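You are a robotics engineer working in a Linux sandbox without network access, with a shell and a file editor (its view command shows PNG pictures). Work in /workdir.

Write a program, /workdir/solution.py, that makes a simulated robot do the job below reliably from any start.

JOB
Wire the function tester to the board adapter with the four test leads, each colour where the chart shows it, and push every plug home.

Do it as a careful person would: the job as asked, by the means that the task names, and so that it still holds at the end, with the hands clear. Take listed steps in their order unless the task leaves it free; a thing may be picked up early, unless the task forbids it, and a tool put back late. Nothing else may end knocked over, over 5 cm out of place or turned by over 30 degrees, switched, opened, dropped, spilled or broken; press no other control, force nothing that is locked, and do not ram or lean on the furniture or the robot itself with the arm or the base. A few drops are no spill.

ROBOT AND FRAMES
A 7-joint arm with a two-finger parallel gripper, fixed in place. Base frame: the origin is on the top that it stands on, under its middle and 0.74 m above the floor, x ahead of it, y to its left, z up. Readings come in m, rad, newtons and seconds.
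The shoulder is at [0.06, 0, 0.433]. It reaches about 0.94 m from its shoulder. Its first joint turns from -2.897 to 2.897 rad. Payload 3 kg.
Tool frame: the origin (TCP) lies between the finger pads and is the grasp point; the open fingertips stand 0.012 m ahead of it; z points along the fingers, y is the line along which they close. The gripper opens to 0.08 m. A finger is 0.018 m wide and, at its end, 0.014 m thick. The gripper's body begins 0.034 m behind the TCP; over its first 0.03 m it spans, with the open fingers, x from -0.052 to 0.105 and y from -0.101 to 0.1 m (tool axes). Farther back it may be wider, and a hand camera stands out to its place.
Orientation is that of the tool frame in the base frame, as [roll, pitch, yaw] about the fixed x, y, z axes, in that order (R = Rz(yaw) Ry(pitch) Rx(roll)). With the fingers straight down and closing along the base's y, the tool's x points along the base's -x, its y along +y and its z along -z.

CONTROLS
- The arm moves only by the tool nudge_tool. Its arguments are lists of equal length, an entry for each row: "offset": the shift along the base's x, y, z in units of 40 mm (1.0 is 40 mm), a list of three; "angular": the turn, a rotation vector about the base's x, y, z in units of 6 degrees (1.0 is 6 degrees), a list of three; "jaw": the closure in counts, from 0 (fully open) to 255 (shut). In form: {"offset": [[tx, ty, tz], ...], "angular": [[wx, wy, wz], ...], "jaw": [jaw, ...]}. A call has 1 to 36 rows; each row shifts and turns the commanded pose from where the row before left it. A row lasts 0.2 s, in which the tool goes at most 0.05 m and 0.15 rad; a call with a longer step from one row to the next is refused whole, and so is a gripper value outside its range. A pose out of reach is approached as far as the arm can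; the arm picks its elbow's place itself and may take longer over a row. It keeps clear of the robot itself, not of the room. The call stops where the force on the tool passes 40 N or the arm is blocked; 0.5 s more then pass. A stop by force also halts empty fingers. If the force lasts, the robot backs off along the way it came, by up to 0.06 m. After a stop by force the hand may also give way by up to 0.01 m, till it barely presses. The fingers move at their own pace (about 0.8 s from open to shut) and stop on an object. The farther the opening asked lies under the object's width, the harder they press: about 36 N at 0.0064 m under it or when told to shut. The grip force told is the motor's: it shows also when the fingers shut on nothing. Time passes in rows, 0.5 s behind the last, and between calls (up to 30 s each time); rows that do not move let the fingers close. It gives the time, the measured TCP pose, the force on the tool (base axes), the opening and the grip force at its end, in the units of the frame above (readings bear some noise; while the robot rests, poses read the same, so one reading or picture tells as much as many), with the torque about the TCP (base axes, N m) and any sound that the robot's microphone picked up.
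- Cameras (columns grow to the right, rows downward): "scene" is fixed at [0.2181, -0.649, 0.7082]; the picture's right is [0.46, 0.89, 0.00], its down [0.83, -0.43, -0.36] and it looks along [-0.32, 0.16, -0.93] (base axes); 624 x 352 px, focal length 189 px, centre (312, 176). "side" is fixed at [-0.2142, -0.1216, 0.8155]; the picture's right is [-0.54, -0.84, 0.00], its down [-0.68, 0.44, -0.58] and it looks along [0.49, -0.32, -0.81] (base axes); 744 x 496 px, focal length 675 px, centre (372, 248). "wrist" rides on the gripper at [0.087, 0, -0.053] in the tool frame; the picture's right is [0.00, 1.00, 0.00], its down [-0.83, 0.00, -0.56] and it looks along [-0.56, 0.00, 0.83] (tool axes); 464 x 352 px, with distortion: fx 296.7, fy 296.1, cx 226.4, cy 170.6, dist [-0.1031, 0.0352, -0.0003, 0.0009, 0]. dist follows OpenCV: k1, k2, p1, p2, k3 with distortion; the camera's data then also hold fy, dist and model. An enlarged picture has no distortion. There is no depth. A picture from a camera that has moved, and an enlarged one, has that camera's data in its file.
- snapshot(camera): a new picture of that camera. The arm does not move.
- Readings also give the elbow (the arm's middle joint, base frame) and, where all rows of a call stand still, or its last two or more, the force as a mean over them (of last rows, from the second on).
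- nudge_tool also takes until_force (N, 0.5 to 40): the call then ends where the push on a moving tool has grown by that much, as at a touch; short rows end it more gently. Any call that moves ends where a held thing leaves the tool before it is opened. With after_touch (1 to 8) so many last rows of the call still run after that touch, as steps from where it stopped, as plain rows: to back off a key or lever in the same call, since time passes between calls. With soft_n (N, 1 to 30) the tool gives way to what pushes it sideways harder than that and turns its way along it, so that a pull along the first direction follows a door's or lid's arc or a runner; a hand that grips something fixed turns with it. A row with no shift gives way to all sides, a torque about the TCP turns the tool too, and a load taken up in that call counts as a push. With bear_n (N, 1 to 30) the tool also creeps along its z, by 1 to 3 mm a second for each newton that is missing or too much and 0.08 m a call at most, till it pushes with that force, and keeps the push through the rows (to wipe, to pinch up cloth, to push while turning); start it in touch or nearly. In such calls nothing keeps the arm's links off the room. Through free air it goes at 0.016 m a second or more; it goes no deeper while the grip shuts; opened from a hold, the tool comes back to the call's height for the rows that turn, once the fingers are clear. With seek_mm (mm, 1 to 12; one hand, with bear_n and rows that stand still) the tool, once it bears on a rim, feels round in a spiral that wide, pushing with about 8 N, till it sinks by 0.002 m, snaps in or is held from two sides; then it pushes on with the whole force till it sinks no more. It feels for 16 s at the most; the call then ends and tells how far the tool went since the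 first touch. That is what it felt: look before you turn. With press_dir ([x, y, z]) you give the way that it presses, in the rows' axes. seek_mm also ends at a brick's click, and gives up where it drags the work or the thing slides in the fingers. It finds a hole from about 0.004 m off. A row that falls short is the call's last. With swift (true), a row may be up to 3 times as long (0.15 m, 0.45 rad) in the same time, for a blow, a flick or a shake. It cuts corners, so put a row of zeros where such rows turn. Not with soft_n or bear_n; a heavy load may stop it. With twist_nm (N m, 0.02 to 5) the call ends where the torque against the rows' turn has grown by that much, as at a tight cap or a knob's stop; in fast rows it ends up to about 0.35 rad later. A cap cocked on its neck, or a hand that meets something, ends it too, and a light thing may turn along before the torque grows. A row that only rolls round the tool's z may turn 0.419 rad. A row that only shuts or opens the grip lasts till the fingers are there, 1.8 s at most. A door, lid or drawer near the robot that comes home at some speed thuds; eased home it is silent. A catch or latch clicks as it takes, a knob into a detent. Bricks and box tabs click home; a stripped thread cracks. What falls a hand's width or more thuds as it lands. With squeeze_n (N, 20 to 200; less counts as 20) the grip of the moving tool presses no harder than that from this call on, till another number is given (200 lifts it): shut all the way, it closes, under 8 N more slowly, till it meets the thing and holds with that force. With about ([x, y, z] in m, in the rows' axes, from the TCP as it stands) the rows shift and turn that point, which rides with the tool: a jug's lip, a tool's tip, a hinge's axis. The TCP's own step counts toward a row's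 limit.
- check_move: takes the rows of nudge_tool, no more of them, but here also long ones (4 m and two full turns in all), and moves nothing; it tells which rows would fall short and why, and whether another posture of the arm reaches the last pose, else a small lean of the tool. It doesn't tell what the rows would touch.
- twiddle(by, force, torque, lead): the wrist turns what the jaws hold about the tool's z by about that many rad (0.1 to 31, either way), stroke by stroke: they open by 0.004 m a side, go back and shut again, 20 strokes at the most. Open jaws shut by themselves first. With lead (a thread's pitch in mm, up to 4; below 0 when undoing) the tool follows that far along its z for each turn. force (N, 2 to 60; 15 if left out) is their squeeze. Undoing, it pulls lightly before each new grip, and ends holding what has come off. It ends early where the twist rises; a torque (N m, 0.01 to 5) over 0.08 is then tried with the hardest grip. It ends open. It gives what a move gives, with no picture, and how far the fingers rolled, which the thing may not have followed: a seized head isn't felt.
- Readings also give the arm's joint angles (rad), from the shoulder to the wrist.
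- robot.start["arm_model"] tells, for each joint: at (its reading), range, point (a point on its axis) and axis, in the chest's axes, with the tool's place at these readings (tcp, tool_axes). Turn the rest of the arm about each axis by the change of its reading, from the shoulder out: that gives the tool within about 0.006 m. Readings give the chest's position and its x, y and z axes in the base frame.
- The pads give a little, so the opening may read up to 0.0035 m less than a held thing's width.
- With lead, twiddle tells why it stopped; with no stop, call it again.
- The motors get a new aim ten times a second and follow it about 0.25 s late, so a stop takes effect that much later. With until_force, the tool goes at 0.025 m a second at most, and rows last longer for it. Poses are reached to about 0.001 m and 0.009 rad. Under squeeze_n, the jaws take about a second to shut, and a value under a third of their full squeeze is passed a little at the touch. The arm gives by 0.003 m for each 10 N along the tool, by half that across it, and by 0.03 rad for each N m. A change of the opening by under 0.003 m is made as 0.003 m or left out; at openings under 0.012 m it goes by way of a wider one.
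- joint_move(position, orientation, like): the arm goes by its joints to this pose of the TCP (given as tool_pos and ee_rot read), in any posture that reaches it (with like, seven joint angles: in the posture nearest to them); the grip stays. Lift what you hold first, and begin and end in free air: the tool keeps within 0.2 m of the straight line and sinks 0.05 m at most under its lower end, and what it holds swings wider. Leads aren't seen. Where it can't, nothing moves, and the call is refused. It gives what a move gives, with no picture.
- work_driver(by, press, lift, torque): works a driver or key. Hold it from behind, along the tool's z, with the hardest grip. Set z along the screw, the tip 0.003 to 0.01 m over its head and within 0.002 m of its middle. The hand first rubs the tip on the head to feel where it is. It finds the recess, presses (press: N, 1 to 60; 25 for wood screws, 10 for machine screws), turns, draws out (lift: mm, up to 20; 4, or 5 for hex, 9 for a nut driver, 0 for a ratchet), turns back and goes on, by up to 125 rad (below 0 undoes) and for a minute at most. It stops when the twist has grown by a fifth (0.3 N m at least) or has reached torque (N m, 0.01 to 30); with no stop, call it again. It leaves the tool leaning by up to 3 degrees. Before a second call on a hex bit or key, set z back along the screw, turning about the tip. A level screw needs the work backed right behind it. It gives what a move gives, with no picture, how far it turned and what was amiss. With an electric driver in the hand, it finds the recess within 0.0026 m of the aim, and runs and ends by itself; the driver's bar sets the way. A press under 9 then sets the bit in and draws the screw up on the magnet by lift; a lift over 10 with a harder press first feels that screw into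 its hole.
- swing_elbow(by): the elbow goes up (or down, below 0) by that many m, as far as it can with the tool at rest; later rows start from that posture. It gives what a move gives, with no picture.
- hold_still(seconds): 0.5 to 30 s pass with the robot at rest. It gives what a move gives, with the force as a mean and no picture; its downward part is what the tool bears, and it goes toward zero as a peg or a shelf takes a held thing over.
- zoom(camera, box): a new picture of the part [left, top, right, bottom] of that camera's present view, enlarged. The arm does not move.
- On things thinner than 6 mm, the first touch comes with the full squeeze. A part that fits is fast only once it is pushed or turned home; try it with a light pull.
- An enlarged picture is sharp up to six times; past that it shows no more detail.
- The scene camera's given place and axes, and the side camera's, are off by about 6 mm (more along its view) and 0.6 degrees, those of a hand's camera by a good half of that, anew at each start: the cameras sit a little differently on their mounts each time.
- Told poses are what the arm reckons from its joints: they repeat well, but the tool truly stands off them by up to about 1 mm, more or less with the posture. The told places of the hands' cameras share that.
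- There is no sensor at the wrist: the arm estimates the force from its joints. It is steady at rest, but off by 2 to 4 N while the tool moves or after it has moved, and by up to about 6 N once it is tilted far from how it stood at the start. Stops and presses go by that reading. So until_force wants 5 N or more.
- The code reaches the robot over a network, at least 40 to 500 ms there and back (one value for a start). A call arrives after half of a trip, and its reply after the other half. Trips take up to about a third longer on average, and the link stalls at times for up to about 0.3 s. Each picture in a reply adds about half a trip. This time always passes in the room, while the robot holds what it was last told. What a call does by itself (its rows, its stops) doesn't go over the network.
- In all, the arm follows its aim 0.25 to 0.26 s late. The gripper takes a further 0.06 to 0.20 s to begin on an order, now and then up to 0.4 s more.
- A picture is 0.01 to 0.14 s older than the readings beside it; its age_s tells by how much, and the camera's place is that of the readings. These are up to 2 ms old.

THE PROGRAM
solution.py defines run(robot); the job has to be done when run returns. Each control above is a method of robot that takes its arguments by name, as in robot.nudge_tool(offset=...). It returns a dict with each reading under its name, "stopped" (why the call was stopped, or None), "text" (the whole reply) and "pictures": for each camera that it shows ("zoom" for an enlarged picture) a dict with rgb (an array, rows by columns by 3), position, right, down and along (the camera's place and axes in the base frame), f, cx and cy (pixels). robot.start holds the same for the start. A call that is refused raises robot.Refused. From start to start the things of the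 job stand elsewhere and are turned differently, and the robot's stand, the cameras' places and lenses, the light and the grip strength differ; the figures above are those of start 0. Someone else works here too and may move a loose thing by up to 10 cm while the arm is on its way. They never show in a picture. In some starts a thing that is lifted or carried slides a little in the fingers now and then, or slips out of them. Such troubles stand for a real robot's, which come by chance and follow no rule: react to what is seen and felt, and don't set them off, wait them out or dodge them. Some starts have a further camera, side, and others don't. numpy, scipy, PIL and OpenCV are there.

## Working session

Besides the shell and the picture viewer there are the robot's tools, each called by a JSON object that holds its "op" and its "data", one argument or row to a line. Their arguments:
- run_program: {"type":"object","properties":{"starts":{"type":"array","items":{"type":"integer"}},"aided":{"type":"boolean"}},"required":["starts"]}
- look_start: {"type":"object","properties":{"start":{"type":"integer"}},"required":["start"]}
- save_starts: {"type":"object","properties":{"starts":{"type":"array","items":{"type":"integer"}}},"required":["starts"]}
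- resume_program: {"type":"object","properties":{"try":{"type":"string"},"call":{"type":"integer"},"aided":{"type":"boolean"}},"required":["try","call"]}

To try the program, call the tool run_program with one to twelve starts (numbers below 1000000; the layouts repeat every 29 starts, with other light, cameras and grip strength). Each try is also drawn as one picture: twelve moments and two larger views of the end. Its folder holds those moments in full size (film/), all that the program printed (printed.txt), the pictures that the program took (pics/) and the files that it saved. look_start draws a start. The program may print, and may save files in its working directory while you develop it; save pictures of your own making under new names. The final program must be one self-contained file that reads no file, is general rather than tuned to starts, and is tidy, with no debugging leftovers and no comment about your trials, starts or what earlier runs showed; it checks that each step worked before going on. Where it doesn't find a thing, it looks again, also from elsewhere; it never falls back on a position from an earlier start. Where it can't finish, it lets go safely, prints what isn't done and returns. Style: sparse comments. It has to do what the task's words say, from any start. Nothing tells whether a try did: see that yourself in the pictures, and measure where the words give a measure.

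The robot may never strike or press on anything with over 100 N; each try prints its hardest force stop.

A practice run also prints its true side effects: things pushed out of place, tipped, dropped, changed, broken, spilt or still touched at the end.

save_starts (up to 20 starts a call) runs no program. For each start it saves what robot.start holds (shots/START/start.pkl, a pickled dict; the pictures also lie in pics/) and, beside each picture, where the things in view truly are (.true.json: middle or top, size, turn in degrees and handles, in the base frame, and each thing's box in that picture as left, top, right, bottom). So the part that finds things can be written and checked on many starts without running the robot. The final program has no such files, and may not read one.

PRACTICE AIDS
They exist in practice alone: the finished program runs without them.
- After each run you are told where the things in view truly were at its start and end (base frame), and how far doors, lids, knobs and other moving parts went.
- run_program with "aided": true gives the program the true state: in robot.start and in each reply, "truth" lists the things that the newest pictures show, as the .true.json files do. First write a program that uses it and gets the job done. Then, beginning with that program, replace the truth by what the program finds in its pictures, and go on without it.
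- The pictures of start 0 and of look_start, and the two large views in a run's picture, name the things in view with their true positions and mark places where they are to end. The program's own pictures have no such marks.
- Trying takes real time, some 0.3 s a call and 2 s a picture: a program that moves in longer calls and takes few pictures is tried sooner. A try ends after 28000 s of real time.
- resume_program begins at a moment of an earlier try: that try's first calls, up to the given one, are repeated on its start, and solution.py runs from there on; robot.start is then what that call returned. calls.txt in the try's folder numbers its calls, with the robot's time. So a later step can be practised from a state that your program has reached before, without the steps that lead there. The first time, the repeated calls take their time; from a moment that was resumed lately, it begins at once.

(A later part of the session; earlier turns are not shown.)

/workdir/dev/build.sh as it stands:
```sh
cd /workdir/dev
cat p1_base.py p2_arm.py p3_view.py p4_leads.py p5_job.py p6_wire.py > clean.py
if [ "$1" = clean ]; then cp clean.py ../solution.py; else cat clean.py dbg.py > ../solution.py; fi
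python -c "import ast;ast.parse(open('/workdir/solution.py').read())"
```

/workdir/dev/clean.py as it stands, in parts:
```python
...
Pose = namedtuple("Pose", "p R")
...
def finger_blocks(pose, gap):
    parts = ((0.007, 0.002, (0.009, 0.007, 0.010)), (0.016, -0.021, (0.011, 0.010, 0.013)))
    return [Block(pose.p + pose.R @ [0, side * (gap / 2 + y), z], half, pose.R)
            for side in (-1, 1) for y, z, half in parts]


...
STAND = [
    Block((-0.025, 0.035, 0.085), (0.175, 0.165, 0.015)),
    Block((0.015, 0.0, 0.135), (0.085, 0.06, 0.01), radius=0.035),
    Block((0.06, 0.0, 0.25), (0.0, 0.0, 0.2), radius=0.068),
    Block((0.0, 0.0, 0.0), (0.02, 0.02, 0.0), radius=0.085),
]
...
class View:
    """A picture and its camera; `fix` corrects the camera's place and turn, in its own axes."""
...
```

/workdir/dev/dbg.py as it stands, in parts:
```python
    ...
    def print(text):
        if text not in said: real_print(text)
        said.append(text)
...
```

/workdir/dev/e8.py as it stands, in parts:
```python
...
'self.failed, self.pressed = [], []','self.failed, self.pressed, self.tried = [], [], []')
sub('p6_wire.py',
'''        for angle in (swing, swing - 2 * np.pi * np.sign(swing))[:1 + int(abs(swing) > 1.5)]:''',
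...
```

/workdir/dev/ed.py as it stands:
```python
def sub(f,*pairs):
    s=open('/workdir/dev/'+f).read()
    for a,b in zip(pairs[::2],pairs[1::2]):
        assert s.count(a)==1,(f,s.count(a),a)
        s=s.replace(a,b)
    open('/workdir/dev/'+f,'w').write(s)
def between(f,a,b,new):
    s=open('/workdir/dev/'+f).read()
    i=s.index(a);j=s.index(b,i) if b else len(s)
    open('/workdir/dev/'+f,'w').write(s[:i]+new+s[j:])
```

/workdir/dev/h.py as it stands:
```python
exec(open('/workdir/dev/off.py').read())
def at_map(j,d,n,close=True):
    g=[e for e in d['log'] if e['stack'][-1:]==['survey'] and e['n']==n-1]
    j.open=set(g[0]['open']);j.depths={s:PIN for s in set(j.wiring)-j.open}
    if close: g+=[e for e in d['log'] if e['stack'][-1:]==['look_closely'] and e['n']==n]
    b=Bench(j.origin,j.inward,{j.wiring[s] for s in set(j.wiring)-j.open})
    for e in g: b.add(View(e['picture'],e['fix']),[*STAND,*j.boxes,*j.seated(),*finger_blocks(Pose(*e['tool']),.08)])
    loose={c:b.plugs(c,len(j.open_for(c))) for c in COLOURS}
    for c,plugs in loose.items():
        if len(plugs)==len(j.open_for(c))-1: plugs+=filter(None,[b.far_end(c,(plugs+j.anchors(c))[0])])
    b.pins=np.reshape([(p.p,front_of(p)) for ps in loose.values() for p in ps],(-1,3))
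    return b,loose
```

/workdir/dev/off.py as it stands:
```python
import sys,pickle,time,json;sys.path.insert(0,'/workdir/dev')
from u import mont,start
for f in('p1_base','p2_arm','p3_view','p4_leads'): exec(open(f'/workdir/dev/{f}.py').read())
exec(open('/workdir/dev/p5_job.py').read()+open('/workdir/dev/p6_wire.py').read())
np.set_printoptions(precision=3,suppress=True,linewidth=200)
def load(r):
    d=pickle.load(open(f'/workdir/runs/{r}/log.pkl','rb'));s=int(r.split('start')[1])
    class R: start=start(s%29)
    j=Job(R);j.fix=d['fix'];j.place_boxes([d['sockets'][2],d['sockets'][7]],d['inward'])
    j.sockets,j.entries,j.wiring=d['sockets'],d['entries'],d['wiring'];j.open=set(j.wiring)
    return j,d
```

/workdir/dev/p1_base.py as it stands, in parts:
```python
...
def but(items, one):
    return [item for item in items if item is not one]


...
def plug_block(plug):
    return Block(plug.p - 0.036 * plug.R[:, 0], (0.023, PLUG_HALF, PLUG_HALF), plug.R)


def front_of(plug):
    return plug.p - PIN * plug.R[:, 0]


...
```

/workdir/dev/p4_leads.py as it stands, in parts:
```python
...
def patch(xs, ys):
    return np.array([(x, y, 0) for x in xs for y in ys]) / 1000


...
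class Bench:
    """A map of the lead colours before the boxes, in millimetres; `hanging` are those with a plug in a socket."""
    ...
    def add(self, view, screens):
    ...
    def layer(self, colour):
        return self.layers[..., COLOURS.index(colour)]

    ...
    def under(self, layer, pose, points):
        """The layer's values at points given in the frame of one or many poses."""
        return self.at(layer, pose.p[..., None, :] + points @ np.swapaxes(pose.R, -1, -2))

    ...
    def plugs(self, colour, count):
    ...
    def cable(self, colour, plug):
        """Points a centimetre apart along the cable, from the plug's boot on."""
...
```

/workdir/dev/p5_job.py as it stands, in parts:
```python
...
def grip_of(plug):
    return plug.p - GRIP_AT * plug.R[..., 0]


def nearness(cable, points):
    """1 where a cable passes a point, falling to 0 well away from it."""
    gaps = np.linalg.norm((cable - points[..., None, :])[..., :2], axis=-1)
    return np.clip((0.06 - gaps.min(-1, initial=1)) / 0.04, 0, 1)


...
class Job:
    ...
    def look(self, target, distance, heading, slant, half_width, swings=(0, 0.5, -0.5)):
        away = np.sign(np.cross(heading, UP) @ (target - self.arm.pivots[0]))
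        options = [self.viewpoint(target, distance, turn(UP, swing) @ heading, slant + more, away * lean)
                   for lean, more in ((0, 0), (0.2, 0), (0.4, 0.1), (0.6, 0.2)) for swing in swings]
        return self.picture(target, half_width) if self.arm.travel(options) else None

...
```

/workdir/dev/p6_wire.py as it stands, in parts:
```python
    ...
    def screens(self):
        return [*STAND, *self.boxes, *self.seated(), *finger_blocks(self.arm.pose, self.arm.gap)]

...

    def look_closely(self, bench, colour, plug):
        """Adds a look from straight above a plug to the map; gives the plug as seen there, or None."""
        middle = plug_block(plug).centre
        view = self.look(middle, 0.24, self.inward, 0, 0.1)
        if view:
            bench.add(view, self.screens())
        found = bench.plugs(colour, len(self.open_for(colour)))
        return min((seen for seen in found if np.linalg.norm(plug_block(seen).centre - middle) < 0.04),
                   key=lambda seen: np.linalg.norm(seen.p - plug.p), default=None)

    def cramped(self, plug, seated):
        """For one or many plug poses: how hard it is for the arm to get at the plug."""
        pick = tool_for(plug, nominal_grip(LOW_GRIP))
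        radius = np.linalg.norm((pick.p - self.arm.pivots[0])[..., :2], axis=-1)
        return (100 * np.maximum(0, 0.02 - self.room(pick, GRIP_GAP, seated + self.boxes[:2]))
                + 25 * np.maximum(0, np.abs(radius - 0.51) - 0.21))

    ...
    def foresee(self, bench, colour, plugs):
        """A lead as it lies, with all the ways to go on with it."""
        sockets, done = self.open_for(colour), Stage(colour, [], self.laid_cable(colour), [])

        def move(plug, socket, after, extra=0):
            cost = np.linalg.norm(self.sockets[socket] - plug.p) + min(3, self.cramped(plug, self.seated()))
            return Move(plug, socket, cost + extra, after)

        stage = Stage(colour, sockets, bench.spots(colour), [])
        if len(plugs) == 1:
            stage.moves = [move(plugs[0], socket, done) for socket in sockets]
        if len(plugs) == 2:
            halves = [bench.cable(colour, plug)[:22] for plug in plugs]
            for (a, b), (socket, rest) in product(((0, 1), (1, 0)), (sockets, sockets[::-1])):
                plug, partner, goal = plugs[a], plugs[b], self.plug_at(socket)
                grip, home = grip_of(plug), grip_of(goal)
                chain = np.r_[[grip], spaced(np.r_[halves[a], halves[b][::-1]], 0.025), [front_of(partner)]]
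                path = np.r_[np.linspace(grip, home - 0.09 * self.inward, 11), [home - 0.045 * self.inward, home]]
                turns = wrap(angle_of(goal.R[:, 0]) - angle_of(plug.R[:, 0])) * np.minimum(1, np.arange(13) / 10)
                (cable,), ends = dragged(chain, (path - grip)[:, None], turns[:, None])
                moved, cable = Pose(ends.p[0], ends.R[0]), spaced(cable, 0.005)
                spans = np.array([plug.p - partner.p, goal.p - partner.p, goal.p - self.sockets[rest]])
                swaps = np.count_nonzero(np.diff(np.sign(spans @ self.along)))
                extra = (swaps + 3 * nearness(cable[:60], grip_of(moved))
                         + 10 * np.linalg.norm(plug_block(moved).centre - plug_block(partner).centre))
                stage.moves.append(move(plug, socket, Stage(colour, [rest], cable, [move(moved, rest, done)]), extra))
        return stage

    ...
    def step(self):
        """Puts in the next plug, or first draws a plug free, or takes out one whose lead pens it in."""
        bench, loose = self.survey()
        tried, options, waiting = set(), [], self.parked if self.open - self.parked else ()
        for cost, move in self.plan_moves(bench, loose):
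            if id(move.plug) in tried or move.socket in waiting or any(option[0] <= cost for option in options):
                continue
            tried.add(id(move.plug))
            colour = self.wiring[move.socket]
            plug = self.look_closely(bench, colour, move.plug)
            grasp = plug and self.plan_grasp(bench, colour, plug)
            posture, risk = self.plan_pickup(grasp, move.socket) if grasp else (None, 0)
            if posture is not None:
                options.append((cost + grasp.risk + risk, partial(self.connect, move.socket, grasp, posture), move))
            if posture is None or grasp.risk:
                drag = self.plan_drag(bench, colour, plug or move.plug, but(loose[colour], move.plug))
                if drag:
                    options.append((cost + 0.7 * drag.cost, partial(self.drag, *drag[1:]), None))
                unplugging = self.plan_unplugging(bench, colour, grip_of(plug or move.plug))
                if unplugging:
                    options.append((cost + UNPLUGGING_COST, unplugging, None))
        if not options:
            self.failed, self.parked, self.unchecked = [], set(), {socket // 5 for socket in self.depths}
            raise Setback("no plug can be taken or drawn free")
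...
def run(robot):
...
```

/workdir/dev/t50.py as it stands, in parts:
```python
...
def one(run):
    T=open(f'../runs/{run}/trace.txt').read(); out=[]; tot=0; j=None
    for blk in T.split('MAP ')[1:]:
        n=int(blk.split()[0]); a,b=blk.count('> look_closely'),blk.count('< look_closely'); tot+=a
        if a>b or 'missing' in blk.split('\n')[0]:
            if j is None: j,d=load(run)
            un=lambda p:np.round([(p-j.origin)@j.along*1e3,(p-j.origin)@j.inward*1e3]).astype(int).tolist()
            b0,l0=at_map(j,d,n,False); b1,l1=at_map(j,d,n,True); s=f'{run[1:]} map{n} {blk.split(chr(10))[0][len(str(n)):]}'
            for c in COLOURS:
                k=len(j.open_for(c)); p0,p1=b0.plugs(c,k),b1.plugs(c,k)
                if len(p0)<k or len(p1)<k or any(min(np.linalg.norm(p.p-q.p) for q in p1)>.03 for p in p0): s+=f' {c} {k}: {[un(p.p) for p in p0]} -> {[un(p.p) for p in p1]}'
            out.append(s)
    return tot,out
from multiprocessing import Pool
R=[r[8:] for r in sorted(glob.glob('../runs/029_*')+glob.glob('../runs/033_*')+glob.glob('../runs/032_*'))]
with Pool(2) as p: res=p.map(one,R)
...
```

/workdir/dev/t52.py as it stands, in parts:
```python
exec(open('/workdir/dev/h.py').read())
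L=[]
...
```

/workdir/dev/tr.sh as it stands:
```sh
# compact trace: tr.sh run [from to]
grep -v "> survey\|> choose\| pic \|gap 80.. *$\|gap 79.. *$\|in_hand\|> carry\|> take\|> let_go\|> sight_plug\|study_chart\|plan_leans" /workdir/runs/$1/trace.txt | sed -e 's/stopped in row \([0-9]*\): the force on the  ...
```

View /workdir/v/a.png

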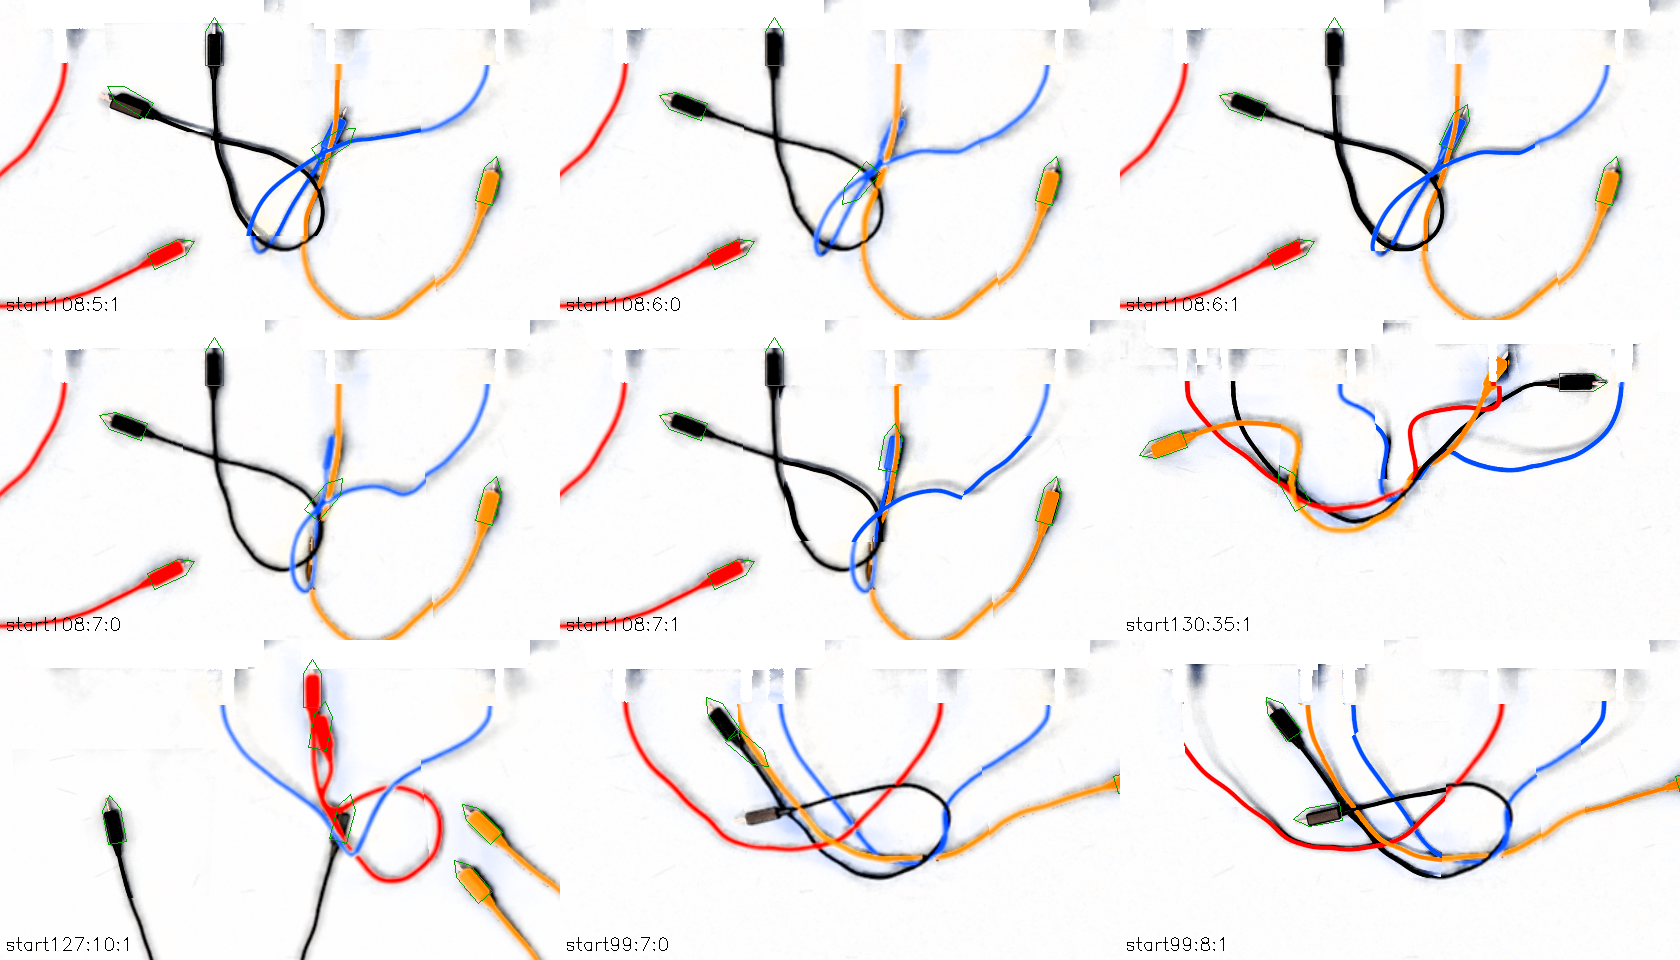

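```bash
cd /workdir/dev && python - <<'P'
from ed import *
between('p6_wire.py','    def look_closely','    def cramped','''    def look_closely(self, bench, colour, plug, partners):
        """Adds a look from straight above a plug to the map; gives the plug as it is then seen, or None."""
        view = self.look(plug_block(plug).centre, 0.24, self.inward, 0, 0.1)
        if view:
            bench.add(view, self.screens())
        found = bench.plugs(colour, 1 + len(partners))
        return min((seen for seen in found if all(apart(seen, plug) < apart(seen, other) or apart(seen, other) > 0.03
                                                  for other in partners)), key=partial(apart, plug), default=None)

''')
sub('p6_wire.py','''            plug = self.look_closely(bench, colour, move.plug)
''','''            partners = but(loose[colour], move.plug)
            plug = self.look_closely(bench, colour, move.plug, partners)
''','''plug or move.plug, but(loose[colour], move.plug))''','''plug or move.plug, partners)''',
'''                extra = (swaps + 3 * nearness(cable[:60], grip_of(moved))
                         + 10 * np.linalg.norm(plug_block(moved).centre - plug_block(partner).centre))
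''','''                extra = swaps + 3 * nearness(cable[:60], grip_of(moved)) + 10 * apart(moved, partner)
''')
sub('p1_base.py','''def front_of(plug):''','''def apart(plug, other):
    return np.linalg.norm(plug_block(plug).centre - plug_block(other).centre)


def front_of(plug):''')
P
grep -n "1 + len(partners)" p6_wire.py; sh tr.sh 033_start139 1 2000 250 | grep -n "SHORT" -B7 -A6 | cut -c1-250 | head -60
```

```text
85:        found = bench.plugs(colour, 1 + len(partners))
105- #255 t405 [ 129.8 -376.4 41.1] F [0.3 1.6 0.3] gap 24.1 
106- #256 t407 {'uf': 8} [ 130.2 -376.6 16.4] F [-1. 1.5 2.9] gap 24.1 
107- #257 t408 [ 130.2 -376.6 16.5] F [-1.1 1.5 3. ] gap 12.2 
108- #258 t409 {'uf': 12} [ 130.1 -376.3 24. ] F [-1.2 3.1 -0.9] gap 12.2 
109- #259 t412 {'uf': 12} [ 130.3 -376.1 81.4] F [-1.1 3.3 -2.3] gap 12.2 
110- < sight_plug (P[162.3, -285.3, 52.5],0.9731)
111- > enter 
112: SHORT would fall short: row 3 (row 3: the arm would meet the robot's body; short by 0.005 m and 0.0 rad; no clear posture reaches the last pose from here; it does with the tool turned by [0.227, 0.052, -0.1
113- ! the hand was stopped on its way [ 0.14 0.768 -0.796 2.798 0.824 0.703 1.443]
114- #270 t424 [ 108.7 -189. 84.3] F [-1. 2. -2.2] gap 12.2 
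115- #274 t431 {'uf': 8} [ 130.4 -377.5 18. ] F [-1.9 3. 3.9] gap 12.2 
116- #275 t432 [ 130.4 -377.3 17.9] F [-0.5 3.3 0.5] gap 20.1 
117- #276 t434 [ 155.3 -378.8 98.5] F [ 0. 2.5 -1.7] gap 20.1 
118- MAP 8 
--
293- #648 t1002 [ 188. -310.9 41.3] F [-1.4 3.6 -1.4] gap 24.1 
294- #649 t1004 {'uf': 8} [ 188.2 -311. 16.1] F [-1. 1.9 0.3] gap 24.1 
295- #650 t1005 [ 188.2 -311.1 16.2] F [-1. 2. 0.6] gap 12.2 
296- #651 t1006 {'uf': 12} [ 187.3 -310.6 23.7] F [-2.5 1.7 -2.1] gap 12.2 
297- #652 t1009 {'uf': 12} [ 187.8 -310.9 81.6] F [-0.7 1.1 -2.1] gap 12.2 
298- < sight_plug (P[161.4, -285.7, 53.3],0.9644)
299- > enter 
300: SHORT would fall short: row 2 (row 2: the arm would meet the robot's body; short by 0.005 m and 0.0 rad; no clear posture reaches the last pose from here; it does with the tool turned by [0.227, 0.052, -0.1
301- ! the hand was stopped on its way [-2.337 0.745 0.876 2.751 -1.227 1.087 -3.438]
302- #663 t1021 [ 107.9 -189.4 84. ] F [-2.3 2.1 -1.8] gap 12.2 
303- #667 t1028 {'uf': 8} [ 187.6 -310.5 18. ] F [-0.4 -0.1 -1.9] gap 12.2 
304- #668 t1029 [ 187.6 -310.5 18.1] F [-0.3 -0.2 -1.8] gap 20.1 
305- #669 t1031 [ 199.5 -332.5 98.8] F [-1.6 1.7 -2.7] gap 20.1 
306- MAP 19 
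```

```bash
cd /workdir/dev && export OMP_NUM_THREADS=1 && cat > t53.py <<'P'
exec(open('/workdir/dev/h.py').read())
import glob,re
cv2.setNumThreads(1)
def one(run):
    j,d=load(run); T=open(f'../runs/{run}/trace.txt').read(); out=[]
    for blk in T.split('MAP ')[1:]:
        n=int(blk.split()[0]); E=[e for e in d['log'] if e['n']==n and 'take' in e['stack']]
        if not E: continue
        c,g=E[0]['args'][:2]; g=Pose(*g)
        C=[e for e in d['log'] if e['stack'][-1:]==['look_closely'] and e['n']==n]
        b=Bench(j.origin,j.inward,set())
        for e in C: b.add(View(e['picture'],e['fix']),[*STAND,*j.boxes,*finger_blocks(Pose(*e['tool']),.08)])
        v=[b.under(b.layer(c),g,patch(range(-46,-23,2),(-y,y))).max() for y in (10,11,12)]
        out.append((f'{run[1:]} m{n} {c}',v,re.findall(r'\n *! (.{20})',blk),re.findall(r'uf|gap (1[3-7]\.\d)',blk)[:1]))
    return out
from multiprocessing import Pool
R=[r[8:] for r in sorted(glob.glob('../runs/033_*')+glob.glob('../runs/032_*')+glob.glob('../runs/029_*'))]
with Pool(2) as p: res=sum(p.map(one,R,1),[])
print(len(res))
for r in res:
    if r[1][0]>.6: print(r[0],np.round(r[1],2),r[2],r[3])
P
python t53.py
```

```text
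335
29_start117 m11 black [0.69 0.46 0.35] [] []
32_start127 m19 black [0.85 0.3  0.26] [] ['16.5']
32_start128 m9 black [1. 1. 1.] [] []
33_start139 m20 blue [0.93 0.28 0.02] ['the plug was not rea'] []
33_start148 m9 blue [1.   1.   0.93] ['the pin did not find'] []
```

```bash
cd /workdir/dev && sh build.sh
```

```text
(no output)
```

{"op": "run_program", "data": {
  "starts": [134,135,136,140,144,145,147,156,168,177,157,170]
}}

```text
start 134: the program ran to its end; ended at 717 s after 473 calls; force stops 0; side effects: none; picture: runs/034_start134/film.png
truly, at the start (base frame, m): red test lead middle [0.169, -0.475, 0.005]; red test plug middle [0.247, -0.347, 0.007], turned -50.0 degrees; red test plug middle [0.304, -0.423, 0.007], turned -48.0 degrees; black test lead middle [0.016, -0.333, 0.003]; black test plug middle [0.077, -0.196, 0.007], turned -45.0 degrees; black test plug middle [0.154, -0.274, 0.007], turned -45.0 degrees; yellow test lead middle [0.21, -0.623, 0.001]; yellow test plug middle [0.332, -0.536, 0.007], turned -76.0 degrees; yellow test plug middle [0.359, -0.642, 0.007], turned -76.0 degrees; blue test lead middle [0.225, -0.441, 0.003]; blue test plug middle [0.316, -0.322, 0.007], turned -61.0 degrees; blue test plug middle [0.374, -0.418, 0.007], turned -53.0 degrees; wiring chart middle [0.56, -0.188, 0.133], turned -46.0 degrees
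truly, at the end (base frame, m): red test lead middle [0.265, -0.38, 0.015]; red test plug middle [0.222, -0.181, 0.036], turned -45.0 degrees; red test plug middle [0.442, -0.4, 0.036], turned -45.0 degrees; black test lead middle [0.297, -0.403, 0.018]; black test plug middle [0.251, -0.209, 0.036], turned -45.0 degrees; black test plug middle [0.498, -0.457, 0.036], turned -45.0 degrees; yellow test lead middle [0.28, -0.403, 0.017]; yellow test plug middle [0.413, -0.372, 0.036], turned -45.0 degrees; yellow test plug middle [0.307, -0.266, 0.036], turned -45.0 degrees; blue test lead middle [0.349, -0.478, 0.012]; blue test plug middle [0.336, -0.294, 0.036], turned -45.0 degrees; blue test plug middle [0.527, -0.485, 0.036], turned -45.0 degrees; wiring chart middle [0.56, -0.188, 0.133], turned -46.0 degrees
Done: all plugs are home.
END open set() time 716.5 calls 473 setbacks 1 drags 1

start 135: the program ran to its end; ended at 768 s after 519 calls; force stops 0; side effects: none; picture: runs/034_start135/film.png
truly, at the start (base frame, m): red test lead middle [0.23, -0.586, 0.003]; red test plug middle [0.281, -0.444, 0.007], turned -41.0 degrees; red test plug middle [0.364, -0.517, 0.007], turned -41.0 degrees; black test lead middle [0.127, -0.344, 0.003]; black test plug middle [0.097, -0.197, 0.007], turned -10.0 degrees; black test plug middle [0.205, -0.216, 0.007], turned -10.0 degrees; yellow test lead middle [0.382, -0.634, 0.003]; yellow test plug middle [0.487, -0.527, 0.007], turned -66.0 degrees; yellow test plug middle [0.532, -0.627, 0.007], turned -66.0 degrees; blue test lead middle [0.205, -0.455, 0.004]; blue test plug middle [0.247, -0.311, 0.007], turned -42.0 degrees; blue test plug middle [0.329, -0.384, 0.007],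 turned -41.0 degrees
truly, at the end (base frame, m): red test lead middle [0.256, -0.377, 0.015]; red test plug middle [0.222, -0.181, 0.036], turned -45.0 degrees; red test plug middle [0.442, -0.4, 0.036], turned -45.0 degrees; black test lead middle [0.3, -0.409, 0.021]; black test plug middle [0.251, -0.209, 0.036], turned -45.0 degrees; black test plug middle [0.498, -0.456, 0.036], turned -45.0 degrees; yellow test lead middle [0.29, -0.409, 0.019]; yellow test plug middle [0.413, -0.372, 0.036], turned -45.0 degrees; yellow test plug middle [0.307, -0.266, 0.036], turned -45.0 degrees; blue test lead middle [0.343, -0.471, 0.014]; blue test plug middle [0.336, -0.294, 0.036], turned -45.0 degrees; blue test plug middle [0.526, -0.485, 0.036], turned -45.0 degrees; wiring chart middle [0.558, -0.191, 0.133], turned -44.0 degrees
Done: all plugs are home.
END open set() time 768.1 calls 519 setbacks 1 drags 3

start 136: the program ran to its end; ended at 1127 s after 647 calls; force stops 0; side effects: none; picture: runs/034_start136/film.png
truly, at the start (base frame, m): red test lead middle [0.196, -0.582, 0.002]; red test plug middle [0.186, -0.431, 0.007], turned -17.0 degrees; red test plug middle [0.29, -0.466, 0.007], turned -18.0 degrees; black test lead middle [0.056, -0.339, 0.003]; black test plug middle [0.059, -0.189, 0.007], turned -23.0 degrees; black test plug middle [0.161, -0.231, 0.007], turned -23.0 degrees; yellow test lead middle [0.393, -0.645, 0.003]; yellow test plug middle [0.366, -0.497, 0.007], turned -11.0 degrees; yellow test plug middle [0.474, -0.519, 0.007], turned -11.0 degrees; blue test lead middle [0.214, -0.443, 0.003]; blue test plug middle [0.23, -0.293, 0.007], turned -28.0 degrees; blue test plug middle [0.328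, -0.345, 0.007], turned -28.0 degrees; wiring chart middle [0.536, -0.152, 0.133], turned -45.0 degrees
truly, at the end (base frame, m): red test lead middle [0.251, -0.372, 0.019]; red test plug middle [0.222, -0.181, 0.036], turned -45.0 degrees; red test plug middle [0.441, -0.4, 0.036], turned -45.0 degrees; black test lead middle [0.3, -0.409, 0.021]; black test plug middle [0.251, -0.209, 0.036], turned -45.0 degrees; black test plug middle [0.498, -0.456, 0.036], turned -45.0 degrees; yellow test lead middle [0.289, -0.432, 0.015]; yellow test plug middle [0.307, -0.266, 0.036], turned -45.0 degrees; yellow test plug middle [0.413, -0.372, 0.036], turned -45.0 degrees; blue test lead middle [0.334, -0.463, 0.015]; blue test plug middle [0.336, -0.294, 0.036], turned -45.0 degrees; blue test plug middle [0.526, -0.485, 0.036], turned -45.0 degrees; wiring chart middle [0.536, -0.152, 0.133], turned -45.0 degrees
Done: all plugs are home.
END open set() time 1126.6 calls 647 setbacks 1 drags 202

start 140: the program ran to its end; ended at 826 s after 511 calls; force stops 0; side effects: none; picture: runs/034_start140/film.png
truly, at the start (base frame, m): red test lead middle [0.203, -0.446, 0.004]; red test plug middle [0.281, -0.302, 0.007], turned -52.0 degrees; red test plug middle [0.333, -0.407, 0.007], turned -40.0 degrees; black test lead middle [0.087, -0.34, 0.003]; black test plug middle [0.054, -0.193, 0.007], turned -8.0 degrees; black test plug middle [0.163, -0.209, 0.007], turned -8.0 degrees; yellow test lead middle [0.237, -0.638, 0.002]; yellow test plug middle [0.312, -0.508, 0.007], turned -51.0 degrees; yellow test plug middle [0.381, -0.593, 0.007], turned -51.0 degrees; blue test lead middle [0.17, -0.469, 0.003]; blue test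 plug middle [0.183, -0.32, 0.007], turned -29.0 degrees; blue test plug middle [0.275, -0.364, 0.007], turned -25.0 degrees
truly, at the end (base frame, m): red test lead middle [0.251, -0.373, 0.014]; red test plug middle [0.222, -0.181, 0.036], turned -45.0 degrees; red test plug middle [0.442, -0.4, 0.036], turned -45.0 degrees; black test lead middle [0.3, -0.409, 0.021]; black test plug middle [0.251, -0.209, 0.036], turned -45.0 degrees; black test plug middle [0.498, -0.456, 0.036], turned -45.0 degrees; yellow test lead middle [0.26, -0.411, 0.014]; yellow test plug middle [0.307, -0.266, 0.036], turned -45.0 degrees; yellow test plug middle [0.413, -0.372, 0.036], turned -45.0 degrees; blue test lead middle [0.359, -0.469, 0.034]; blue test plug middle [0.526, -0.485, 0.036], turned -45.0 degrees; blue test plug middle [0.336, -0.294, 0.036], turned -45.0 degrees; wiring chart middle [0.547, -0.16, 0.133], turned -45.0 degrees
Done: all plugs are home.
END open set() time 825.3 calls 511 setbacks 1 drags 3

start 144: the program ran to its end; ended at 868 s after 596 calls; force stops 0; side effects: none; picture: runs/034_start144/film.png
truly, at the start (base frame, m): red test lead middle [0.199, -0.503, 0.003]; red test plug middle [0.246, -0.358, 0.007], turned -44.0 degrees; red test plug middle [0.332, -0.434, 0.007], turned -42.0 degrees; black test lead middle [0.093, -0.325, 0.003]; black test plug middle [0.097, -0.175, 0.007], turned -23.0 degrees; black test plug middle [0.197, -0.217, 0.007], turned -27.0 degrees; yellow test lead middle [0.253, -0.677, 0.0]; yellow test plug middle [0.324, -0.544, 0.007], turned -49.0 degrees; yellow test plug middle [0.395, -0.628, 0.007], turned -49.0 degrees; blue test lead middle [0.194, -0.434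, 0.004]; blue test plug middle [0.261, -0.276, 0.007], turned -33.0 degrees; blue test plug middle [0.304, -0.379, 0.007], turned -34.0 degrees
truly, at the end (base frame, m): red test lead middle [0.261, -0.378, 0.014]; red test plug middle [0.222, -0.181, 0.036], turned -45.0 degrees; red test plug middle [0.442, -0.4, 0.036], turned -45.0 degrees; black test lead middle [0.298, -0.402, 0.022]; black test plug middle [0.498, -0.456, 0.036], turned -45.0 degrees; black test plug middle [0.251, -0.209, 0.036], turned -45.0 degrees; yellow test lead middle [0.293, -0.433, 0.017]; yellow test plug middle [0.307, -0.265, 0.036], turned -45.0 degrees; yellow test plug middle [0.413, -0.372, 0.036], turned -45.0 degrees; blue test lead middle [0.337, -0.469, 0.015]; blue test plug middle [0.336, -0.294, 0.036], turned -45.0 degrees; blue test plug middle [0.526, -0.485, 0.036], turned -45.0 degrees; wiring chart middle [0.547, -0.16, 0.133], turned -45.0 degrees
Trying again: no way was found for the plug.
Done: all plugs are home.
END open set() time 867.3 calls 596 setbacks 3 drags 4

start 145: the program ran to its end; ended at 855 s after 595 calls; force stops 0; side effects: none; picture: runs/034_start145/film.png
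truly, at the start (base frame, m): red test lead middle [0.2, -0.493, 0.003]; red test plug middle [0.263, -0.357, 0.007], turned -46.0 degrees; red test plug middle [0.34, -0.437, 0.007], turned -46.0 degrees; black test lead middle [0.054, -0.325, 0.003]; black test plug middle [0.099, -0.183, 0.007], turned -40.0 degrees; black test plug middle [0.186, -0.251, 0.007], turned -40.0 degrees; yellow test lead middle [0.401, -0.623, 0.003]; yellow test plug middle [0.478, -0.495, 0.007], turned -53.0 degrees; yellow test plug middle [0.545, -0.582, 0.007], turned -53.0 degrees; blue test lead middle [0.094, -0.366, 0.004]; blue test plug middle [0.149, -0.232, 0.007], turned -42.0 degrees; blue test plug middle [0.234, -0.303, 0.007], turned -40.0 degrees
truly, at the end (base frame, m): red test lead middle [0.252, -0.374, 0.014]; red test plug middle [0.222, -0.181, 0.036], turned -45.0 degrees; red test plug middle [0.442, -0.4, 0.036], turned -45.0 degrees; black test lead middle [0.3, -0.409, 0.021]; black test plug middle [0.251, -0.209, 0.036], turned -45.0 degrees; black test plug middle [0.498, -0.457, 0.036], turned -45.0 degrees; yellow test lead middle [0.309, -0.424, 0.02]; yellow test plug middle [0.413, -0.372, 0.036], turned -45.0 degrees; yellow test plug middle [0.307, -0.266, 0.036], turned -45.0 degrees; blue test lead middle [0.337, -0.469, 0.015]; blue test plug middle [0.336, -0.294, 0.036], turned -45.0 degrees; blue test plug middle [0.526, -0.485, 0.036], turned -45.0 degrees; wiring chart middle [0.526, -0.148, 0.133], turned -43.0 degrees
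Done: all plugs are home.
END open set() time 854.6 calls 595 setbacks 1 drags 6

start 147: the program ran to its end; ended at 865 s after 571 calls; force stops 0; side effects: none; picture: runs/034_start147/film.png
truly, at the start (base frame, m): red test lead middle [0.614, -0.242, 0.003]; red test plug middle [0.535, -0.096, 0.007], turned 17.0 degrees; red test plug middle [0.636, -0.116, 0.007], turned 19.0 degrees; black test lead middle [0.266, -0.194, 0.003]; black test plug middle [0.206, -0.056, 0.007], turned 2.0 degrees; black test plug middle [0.316, -0.053, 0.007], turned 2.0 degrees; yellow test lead middle [0.739, -0.124, 0.003]; yellow test plug middle [0.754, 0.026, 0.007], turned -26.0 degrees; yellow test plug middle [0.851, -0.025, 0.007], turned -28.0 degrees; blue test lead middle [0.475, -0.177, 0.003]; blue test plug middle [0.377, -0.063, 0.007], turned 19.0 degrees; blue test plug middle [0.481, -0.027, 0.007], turned 19.0 degrees
truly, at the end (base frame, m): red test lead middle [0.453, -0.083, 0.015]; red test plug middle [0.285, 0.029, 0.036], turned 0.0 degrees; red test plug middle [0.595, 0.029, 0.036], turned 0.0 degrees; black test lead middle [0.495, -0.074, 0.02]; black test plug middle [0.675, 0.029, 0.036], turned 0.0 degrees; black test plug middle [0.325, 0.029, 0.036], turned 0.0 degrees; yellow test lead middle [0.479, -0.108, 0.018]; yellow test plug middle [0.405, 0.029, 0.036], turned 0.0 degrees; yellow test plug middle [0.555, 0.029, 0.036], turned 0.0 degrees; blue test lead middle [0.57, -0.092, 0.013]; blue test plug middle [0.445, 0.029, 0.036], turned 0.0 degrees; blue test plug middle [0.715, 0.029, 0.036], turned 0.0 degrees; wiring chart middle [0.495, 0.267, 0.133], turned 1.0 degrees
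Done: all plugs are home.
END open set() time 864.4 calls 571 setbacks 1 drags 5

start 156: the program ran to its end; ended at 1364 s after 803 calls; force stops 0; side effects: none; picture: runs/034_start156/film.png
truly, at the start (base frame, m): red test lead middle [0.276, -0.532, 0.003]; red test plug middle [0.348, -0.404, 0.007], turned -65.0 degrees; red test plug middle [0.393, -0.504, 0.007], turned -65.0 degrees; black test lead middle [0.07, -0.448, 0.003]; black test plug middle [0.148, -0.319, 0.007], turned -52.0 degrees; black test plug middle [0.215, -0.407, 0.007], turned -53.0 degrees; yellow test lead middle [0.319, -0.701, 0.003]; yellow test plug middle [0.304, -0.552, 0.007], turned -15.0 degrees; yellow test plug middle [0.41, -0.582, 0.007], turned -16.0 degrees; blue test lead middle [0.18, -0.421, 0.003]; blue test plug middle [0.225, -0.278, 0.007], turned -39.0 degrees; blue test plug middle [0.311, -0.347, 0.007], turned -39.0 degrees; wiring chart middle [0.517, -0.142, 0.133], turned -46.0 degrees
truly, at the end (base frame, m): red test lead middle [0.261, -0.372, 0.017]; red test plug middle [0.222, -0.181, 0.036], turned -45.0 degrees; red test plug middle [0.442, -0.4, 0.036], turned -45.0 degrees; black test lead middle [0.307, -0.408, 0.018]; black test plug middle [0.251, -0.209, 0.036], turned -45.0 degrees; black test plug middle [0.498, -0.456, 0.036], turned 149.0 degrees; yellow test lead middle [0.26, -0.411, 0.015]; yellow test plug middle [0.307, -0.266, 0.036], turned -45.0 degrees; yellow test plug middle [0.413, -0.372, 0.036], turned -45.0 degrees; blue test lead middle [0.339, -0.471, 0.016]; blue test plug middle [0.336, -0.294, 0.036], turned -45.0 degrees; blue test plug middle [0.526, -0.485, 0.036],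 turned 135.0 degrees; wiring chart middle [0.517, -0.142, 0.133], turned -46.0 degrees
Done: all plugs are home.
END open set() time 1363.7 calls 803 setbacks 1 drags 305

start 168: the program ran to its end; ended at 919 s after 596 calls; force stops 0; side effects: none; picture: runs/034_start168/film.png
truly, at the start (base frame, m): red test lead middle [0.334, -0.265, 0.004]; red test plug middle [0.235, -0.379, 0.007], turned 118.0 degrees; red test plug middle [0.186, -0.283, 0.007], turned 116.0 degrees; black test lead middle [0.29, -0.663, 0.003]; black test plug middle [0.162, -0.741, 0.007], turned 100.0 degrees; black test plug middle [0.142, -0.633, 0.007], turned 100.0 degrees; yellow test lead middle [0.311, -0.199, 0.004]; yellow test plug middle [0.163, -0.215, 0.007], turned 78.0 degrees; yellow test plug middle [0.188, -0.11, 0.007], turned 76.0 degrees; blue test lead middle [0.284, -0.468, 0.003]; blue test plug middle [0.169, -0.564, 0.007], turned 108.0 degrees; blue test plug middle [0.134, -0.459, 0.007], turned 108.0 degrees
truly, at the end (base frame, m): red test lead middle [0.186, -0.462, 0.018]; red test plug middle [0.07, -0.615, 0.036], turned 90.0 degrees; red test plug middle [0.07, -0.305, 0.036], turned 90.0 degrees; black test lead middle [0.176, -0.4, 0.018]; black test plug middle [0.07, -0.575, 0.036], turned 90.0 degrees; black test plug middle [0.071, -0.225, 0.036], turned 90.0 degrees; yellow test lead middle [0.182, -0.416, 0.015]; yellow test plug middle [0.07, -0.345, 0.036], turned 90.0 degrees; yellow test plug middle [0.07, -0.495, 0.036], turned 90.0 degrees; blue test lead middle [0.195, -0.321, 0.014]; blue test plug middle [0.07, -0.455, 0.036], turned 90.0 degrees; blue test plug middle [0.071, -0.185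, 0.036], turned 90.0 degrees; wiring chart middle [-0.171, -0.4, 0.133], turned 90.0 degrees
Done: all plugs are home.
END open set() time 918.4 calls 596 setbacks 1 drags 5

start 177: the program ran to its end; ended at 1830 s after 972 calls; force stops 0; side effects: none; picture: runs/034_start177/film.png
truly, at the start (base frame, m): red test lead middle [0.281, -0.622, 0.004]; red test plug middle [0.283, -0.465, 0.007], turned -19.0 degrees; red test plug middle [0.379, -0.517, 0.007], turned -23.0 degrees; black test lead middle [0.087, -0.419, 0.004]; black test plug middle [0.144, -0.28, 0.007], turned -44.0 degrees; black test plug middle [0.224, -0.356, 0.007], turned -44.0 degrees; yellow test lead middle [0.386, -0.679, 0.004]; yellow test plug middle [0.445, -0.541, 0.007], turned -44.0 degrees; yellow test plug middle [0.524, -0.618, 0.007], turned -45.0 degrees; blue test lead middle [0.169, -0.448, 0.003]; blue test plug middle [0.207, -0.303, 0.007], turned -36.0 degrees; blue test plug middle [0.296, -0.367, 0.007], turned -36.0 degrees; wiring chart middle [0.556, -0.173, 0.133], turned -45.0 degrees
truly, at the end (base frame, m): red test lead middle [0.304, -0.354, 0.029]; red test plug middle [0.442, -0.4, 0.036], turned -45.0 degrees; red test plug middle [0.222, -0.181, 0.036], turned -45.0 degrees; black test lead middle [0.306, -0.411, 0.016]; black test plug middle [0.251, -0.209, 0.036], turned -45.0 degrees; black test plug middle [0.498, -0.457, 0.036], turned -45.0 degrees; yellow test lead middle [0.34, -0.4, 0.033]; yellow test plug middle [0.413, -0.372, 0.036], turned -45.0 degrees; yellow test plug middle [0.307, -0.266, 0.036], turned -45.0 degrees; blue test lead middle [0.343, -0.456, 0.015]; blue test plug middle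 [0.336, -0.294, 0.036], turned -45.0 degrees; blue test plug middle [0.527, -0.485, 0.036], turned -76.0 degrees; wiring chart middle [0.556, -0.173, 0.133], turned -45.0 degrees
Trying again: the hand was stopped on its way.
Trying again: the cable was not caught.
Done: all plugs are home.
END open set() time 1829.1 calls 972 setbacks 4 drags 205

start 157: the program ran to its end; ended at 1127 s after 635 calls; force stops 0; side effects: none; picture: runs/034_start157/film.png
truly, at the start (base frame, m): red test lead middle [0.23, -0.598, 0.003]; red test plug middle [0.251, -0.45, 0.007], turned -30.0 degrees; red test plug middle [0.347, -0.504, 0.007], turned -30.0 degrees; black test lead middle [0.081, -0.355, 0.004]; black test plug middle [0.089, -0.205, 0.007], turned -30.0 degrees; black test plug middle [0.192, -0.251, 0.007], turned -24.0 degrees; yellow test lead middle [0.368, -0.671, 0.003]; yellow test plug middle [0.446, -0.542, 0.007], turned -52.0 degrees; yellow test plug middle [0.513, -0.629, 0.007], turned -52.0 degrees; blue test lead middle [0.04, -0.354, 0.004]; blue test plug middle [0.13, -0.236, 0.007], turned -57.0 degrees; blue test plug middle [0.188, -0.325, 0.007], turned -58.0 degrees
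truly, at the end (base frame, m): red test lead middle [0.243, -0.36, 0.018]; red test plug middle [0.222, -0.181, 0.036], turned -45.0 degrees; red test plug middle [0.442, -0.4, 0.036], turned -45.0 degrees; black test lead middle [0.302, -0.407, 0.021]; black test plug middle [0.498, -0.456, 0.036], turned 135.0 degrees; black test plug middle [0.251, -0.209, 0.036], turned 135.0 degrees; yellow test lead middle [0.292, -0.41, 0.027]; yellow test plug middle [0.307, -0.266, 0.036], turned -45.0 degrees; yellow test plug middle [0.413, -0.372, 0.036], turned -45.0 degrees; blue test lead middle [0.357, -0.45, 0.026]; blue test plug middle [0.526, -0.485, 0.036], turned -45.0 degrees; blue test plug middle [0.336, -0.294, 0.036], turned -45.0 degrees; wiring chart middle [0.547, -0.16, 0.133], turned -45.0 degrees
Trying again: no way was found for the plug.
Trying again: the plug does not lie where it was seen.
Done: all plugs are home.
END open set() time 1126.0 calls 635 setbacks 4 drags 102

start 170: the program ran to its end; ended at 1249 s after 726 calls; force stops 0; side effects: none; picture: runs/034_start170/film.png
truly, at the start (base frame, m): red test lead middle [0.132, -0.484, 0.003]; red test plug middle [0.22, -0.367, 0.007], turned -59.0 degrees; red test plug middle [0.284, -0.457, 0.007], turned -60.0 degrees; black test lead middle [0.129, -0.369, 0.005]; black test plug middle [0.173, -0.243, 0.007], turned -26.0 degrees; black test plug middle [0.271, -0.292, 0.007], turned -29.0 degrees; yellow test lead middle [0.339, -0.654, 0.003]; yellow test plug middle [0.463, -0.57, 0.007], turned -77.0 degrees; blue test lead middle [0.181, -0.384, 0.003]; blue test plug middle [0.236, -0.244, 0.007], turned -43.0 degrees; blue test plug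 middle [0.317, -0.319, 0.007], turned -43.0 degrees
truly, at the end (base frame, m): red test lead middle [0.269, -0.38, 0.014]; red test plug middle [0.222, -0.181, 0.036], turned -45.0 degrees; red test plug middle [0.441, -0.4, 0.036], turned -45.0 degrees; black test lead middle [0.3, -0.405, 0.017]; black test plug middle [0.251, -0.209, 0.036], turned -45.0 degrees; black test plug middle [0.498, -0.456, 0.036], turned -45.0 degrees; yellow test lead middle [0.26, -0.412, 0.016]; yellow test plug middle [0.307, -0.265, 0.036], turned -45.0 degrees; yellow test plug middle [0.413, -0.372, 0.036], turned -45.0 degrees; blue test lead middle [0.33, -0.436, 0.017]; blue test plug middle [0.335, -0.294, 0.036], turned -45.0 degrees; blue test plug middle [0.526, -0.485, 0.036], turned -45.0 degrees; wiring chart middle [0.508, -0.123, 0.133], turned -45.0 degrees
Trying again: the fingers did not get round the plug.
Done: all plugs are home.
END open set() time 1248.4 calls 726 setbacks 3 drags 105
```

```bash
cd /workdir; ls; ls dev; cat dev/build.sh; wc -l dev/p*.py
```

```text
dev
pics
runs
shots
solution.py
start0
v
a.txt
b.txt
bak
bak24
bak29
build.sh
clean.py
dbg.py
e1.py
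e2.py
e3.py
e4.py
e5.py
e6.py
e7.py
e8.py
ed.py
ev.sh
exp_head.py
frames.py
h.py
kin.py
lay.py
maps.py
moves.pkl
off.py
old_p4.py
old_p6.py
p1_base.py
p2_arm.py
p3_view.py
p4_leads.py
p5_job.py
p6_wire.py
pcb.py
resume.sh
rev.pkl
show1.py
sock.py
t1.py
t10.py
t11.py
t12.py
t13.py
t14.py
t15.py
t16.py
t17.py
t18.py
t19.py
t2.py
t20.py
t21.py
t22.py
t23.py
t24.py
t25.py
t26.py
t27.py
t28.py
t29.py
t3.py
t30.py
t31.py
t32.py
t33.py
t34.py
t35.py
t36.py
t37.py
t38.py
t39.py
t4.py
t40.py
t41.py
t42.py
t43.py
t44.py
t45.py
t46.py
t47.py
t48.py
t49.py
t5.py
t50.py
t51.py
t52.py
t53.py
t6.py
t7.py
t8.py
t9.py
tr.sh
u.py
x1.py
cd /workdir/dev
cat p1_base.py p2_arm.py p3_view.py p4_leads.py p5_job.py p6_wire.py > clean.py
if [ "$1" = clean ]; then cp clean.py ../solution.py; else cat clean.py dbg.py > ../solution.py; fi
python -c "import ast;ast.parse(open('/workdir/solution.py').read())"
  136 dev/p1_base.py
  207 dev/p2_arm.py
  144 dev/p3_view.py
  258 dev/p4_leads.py
  167 dev/p5_job.py
  640 dev/p6_wire.py
   22 dev/pcb.py
 1574 total
```

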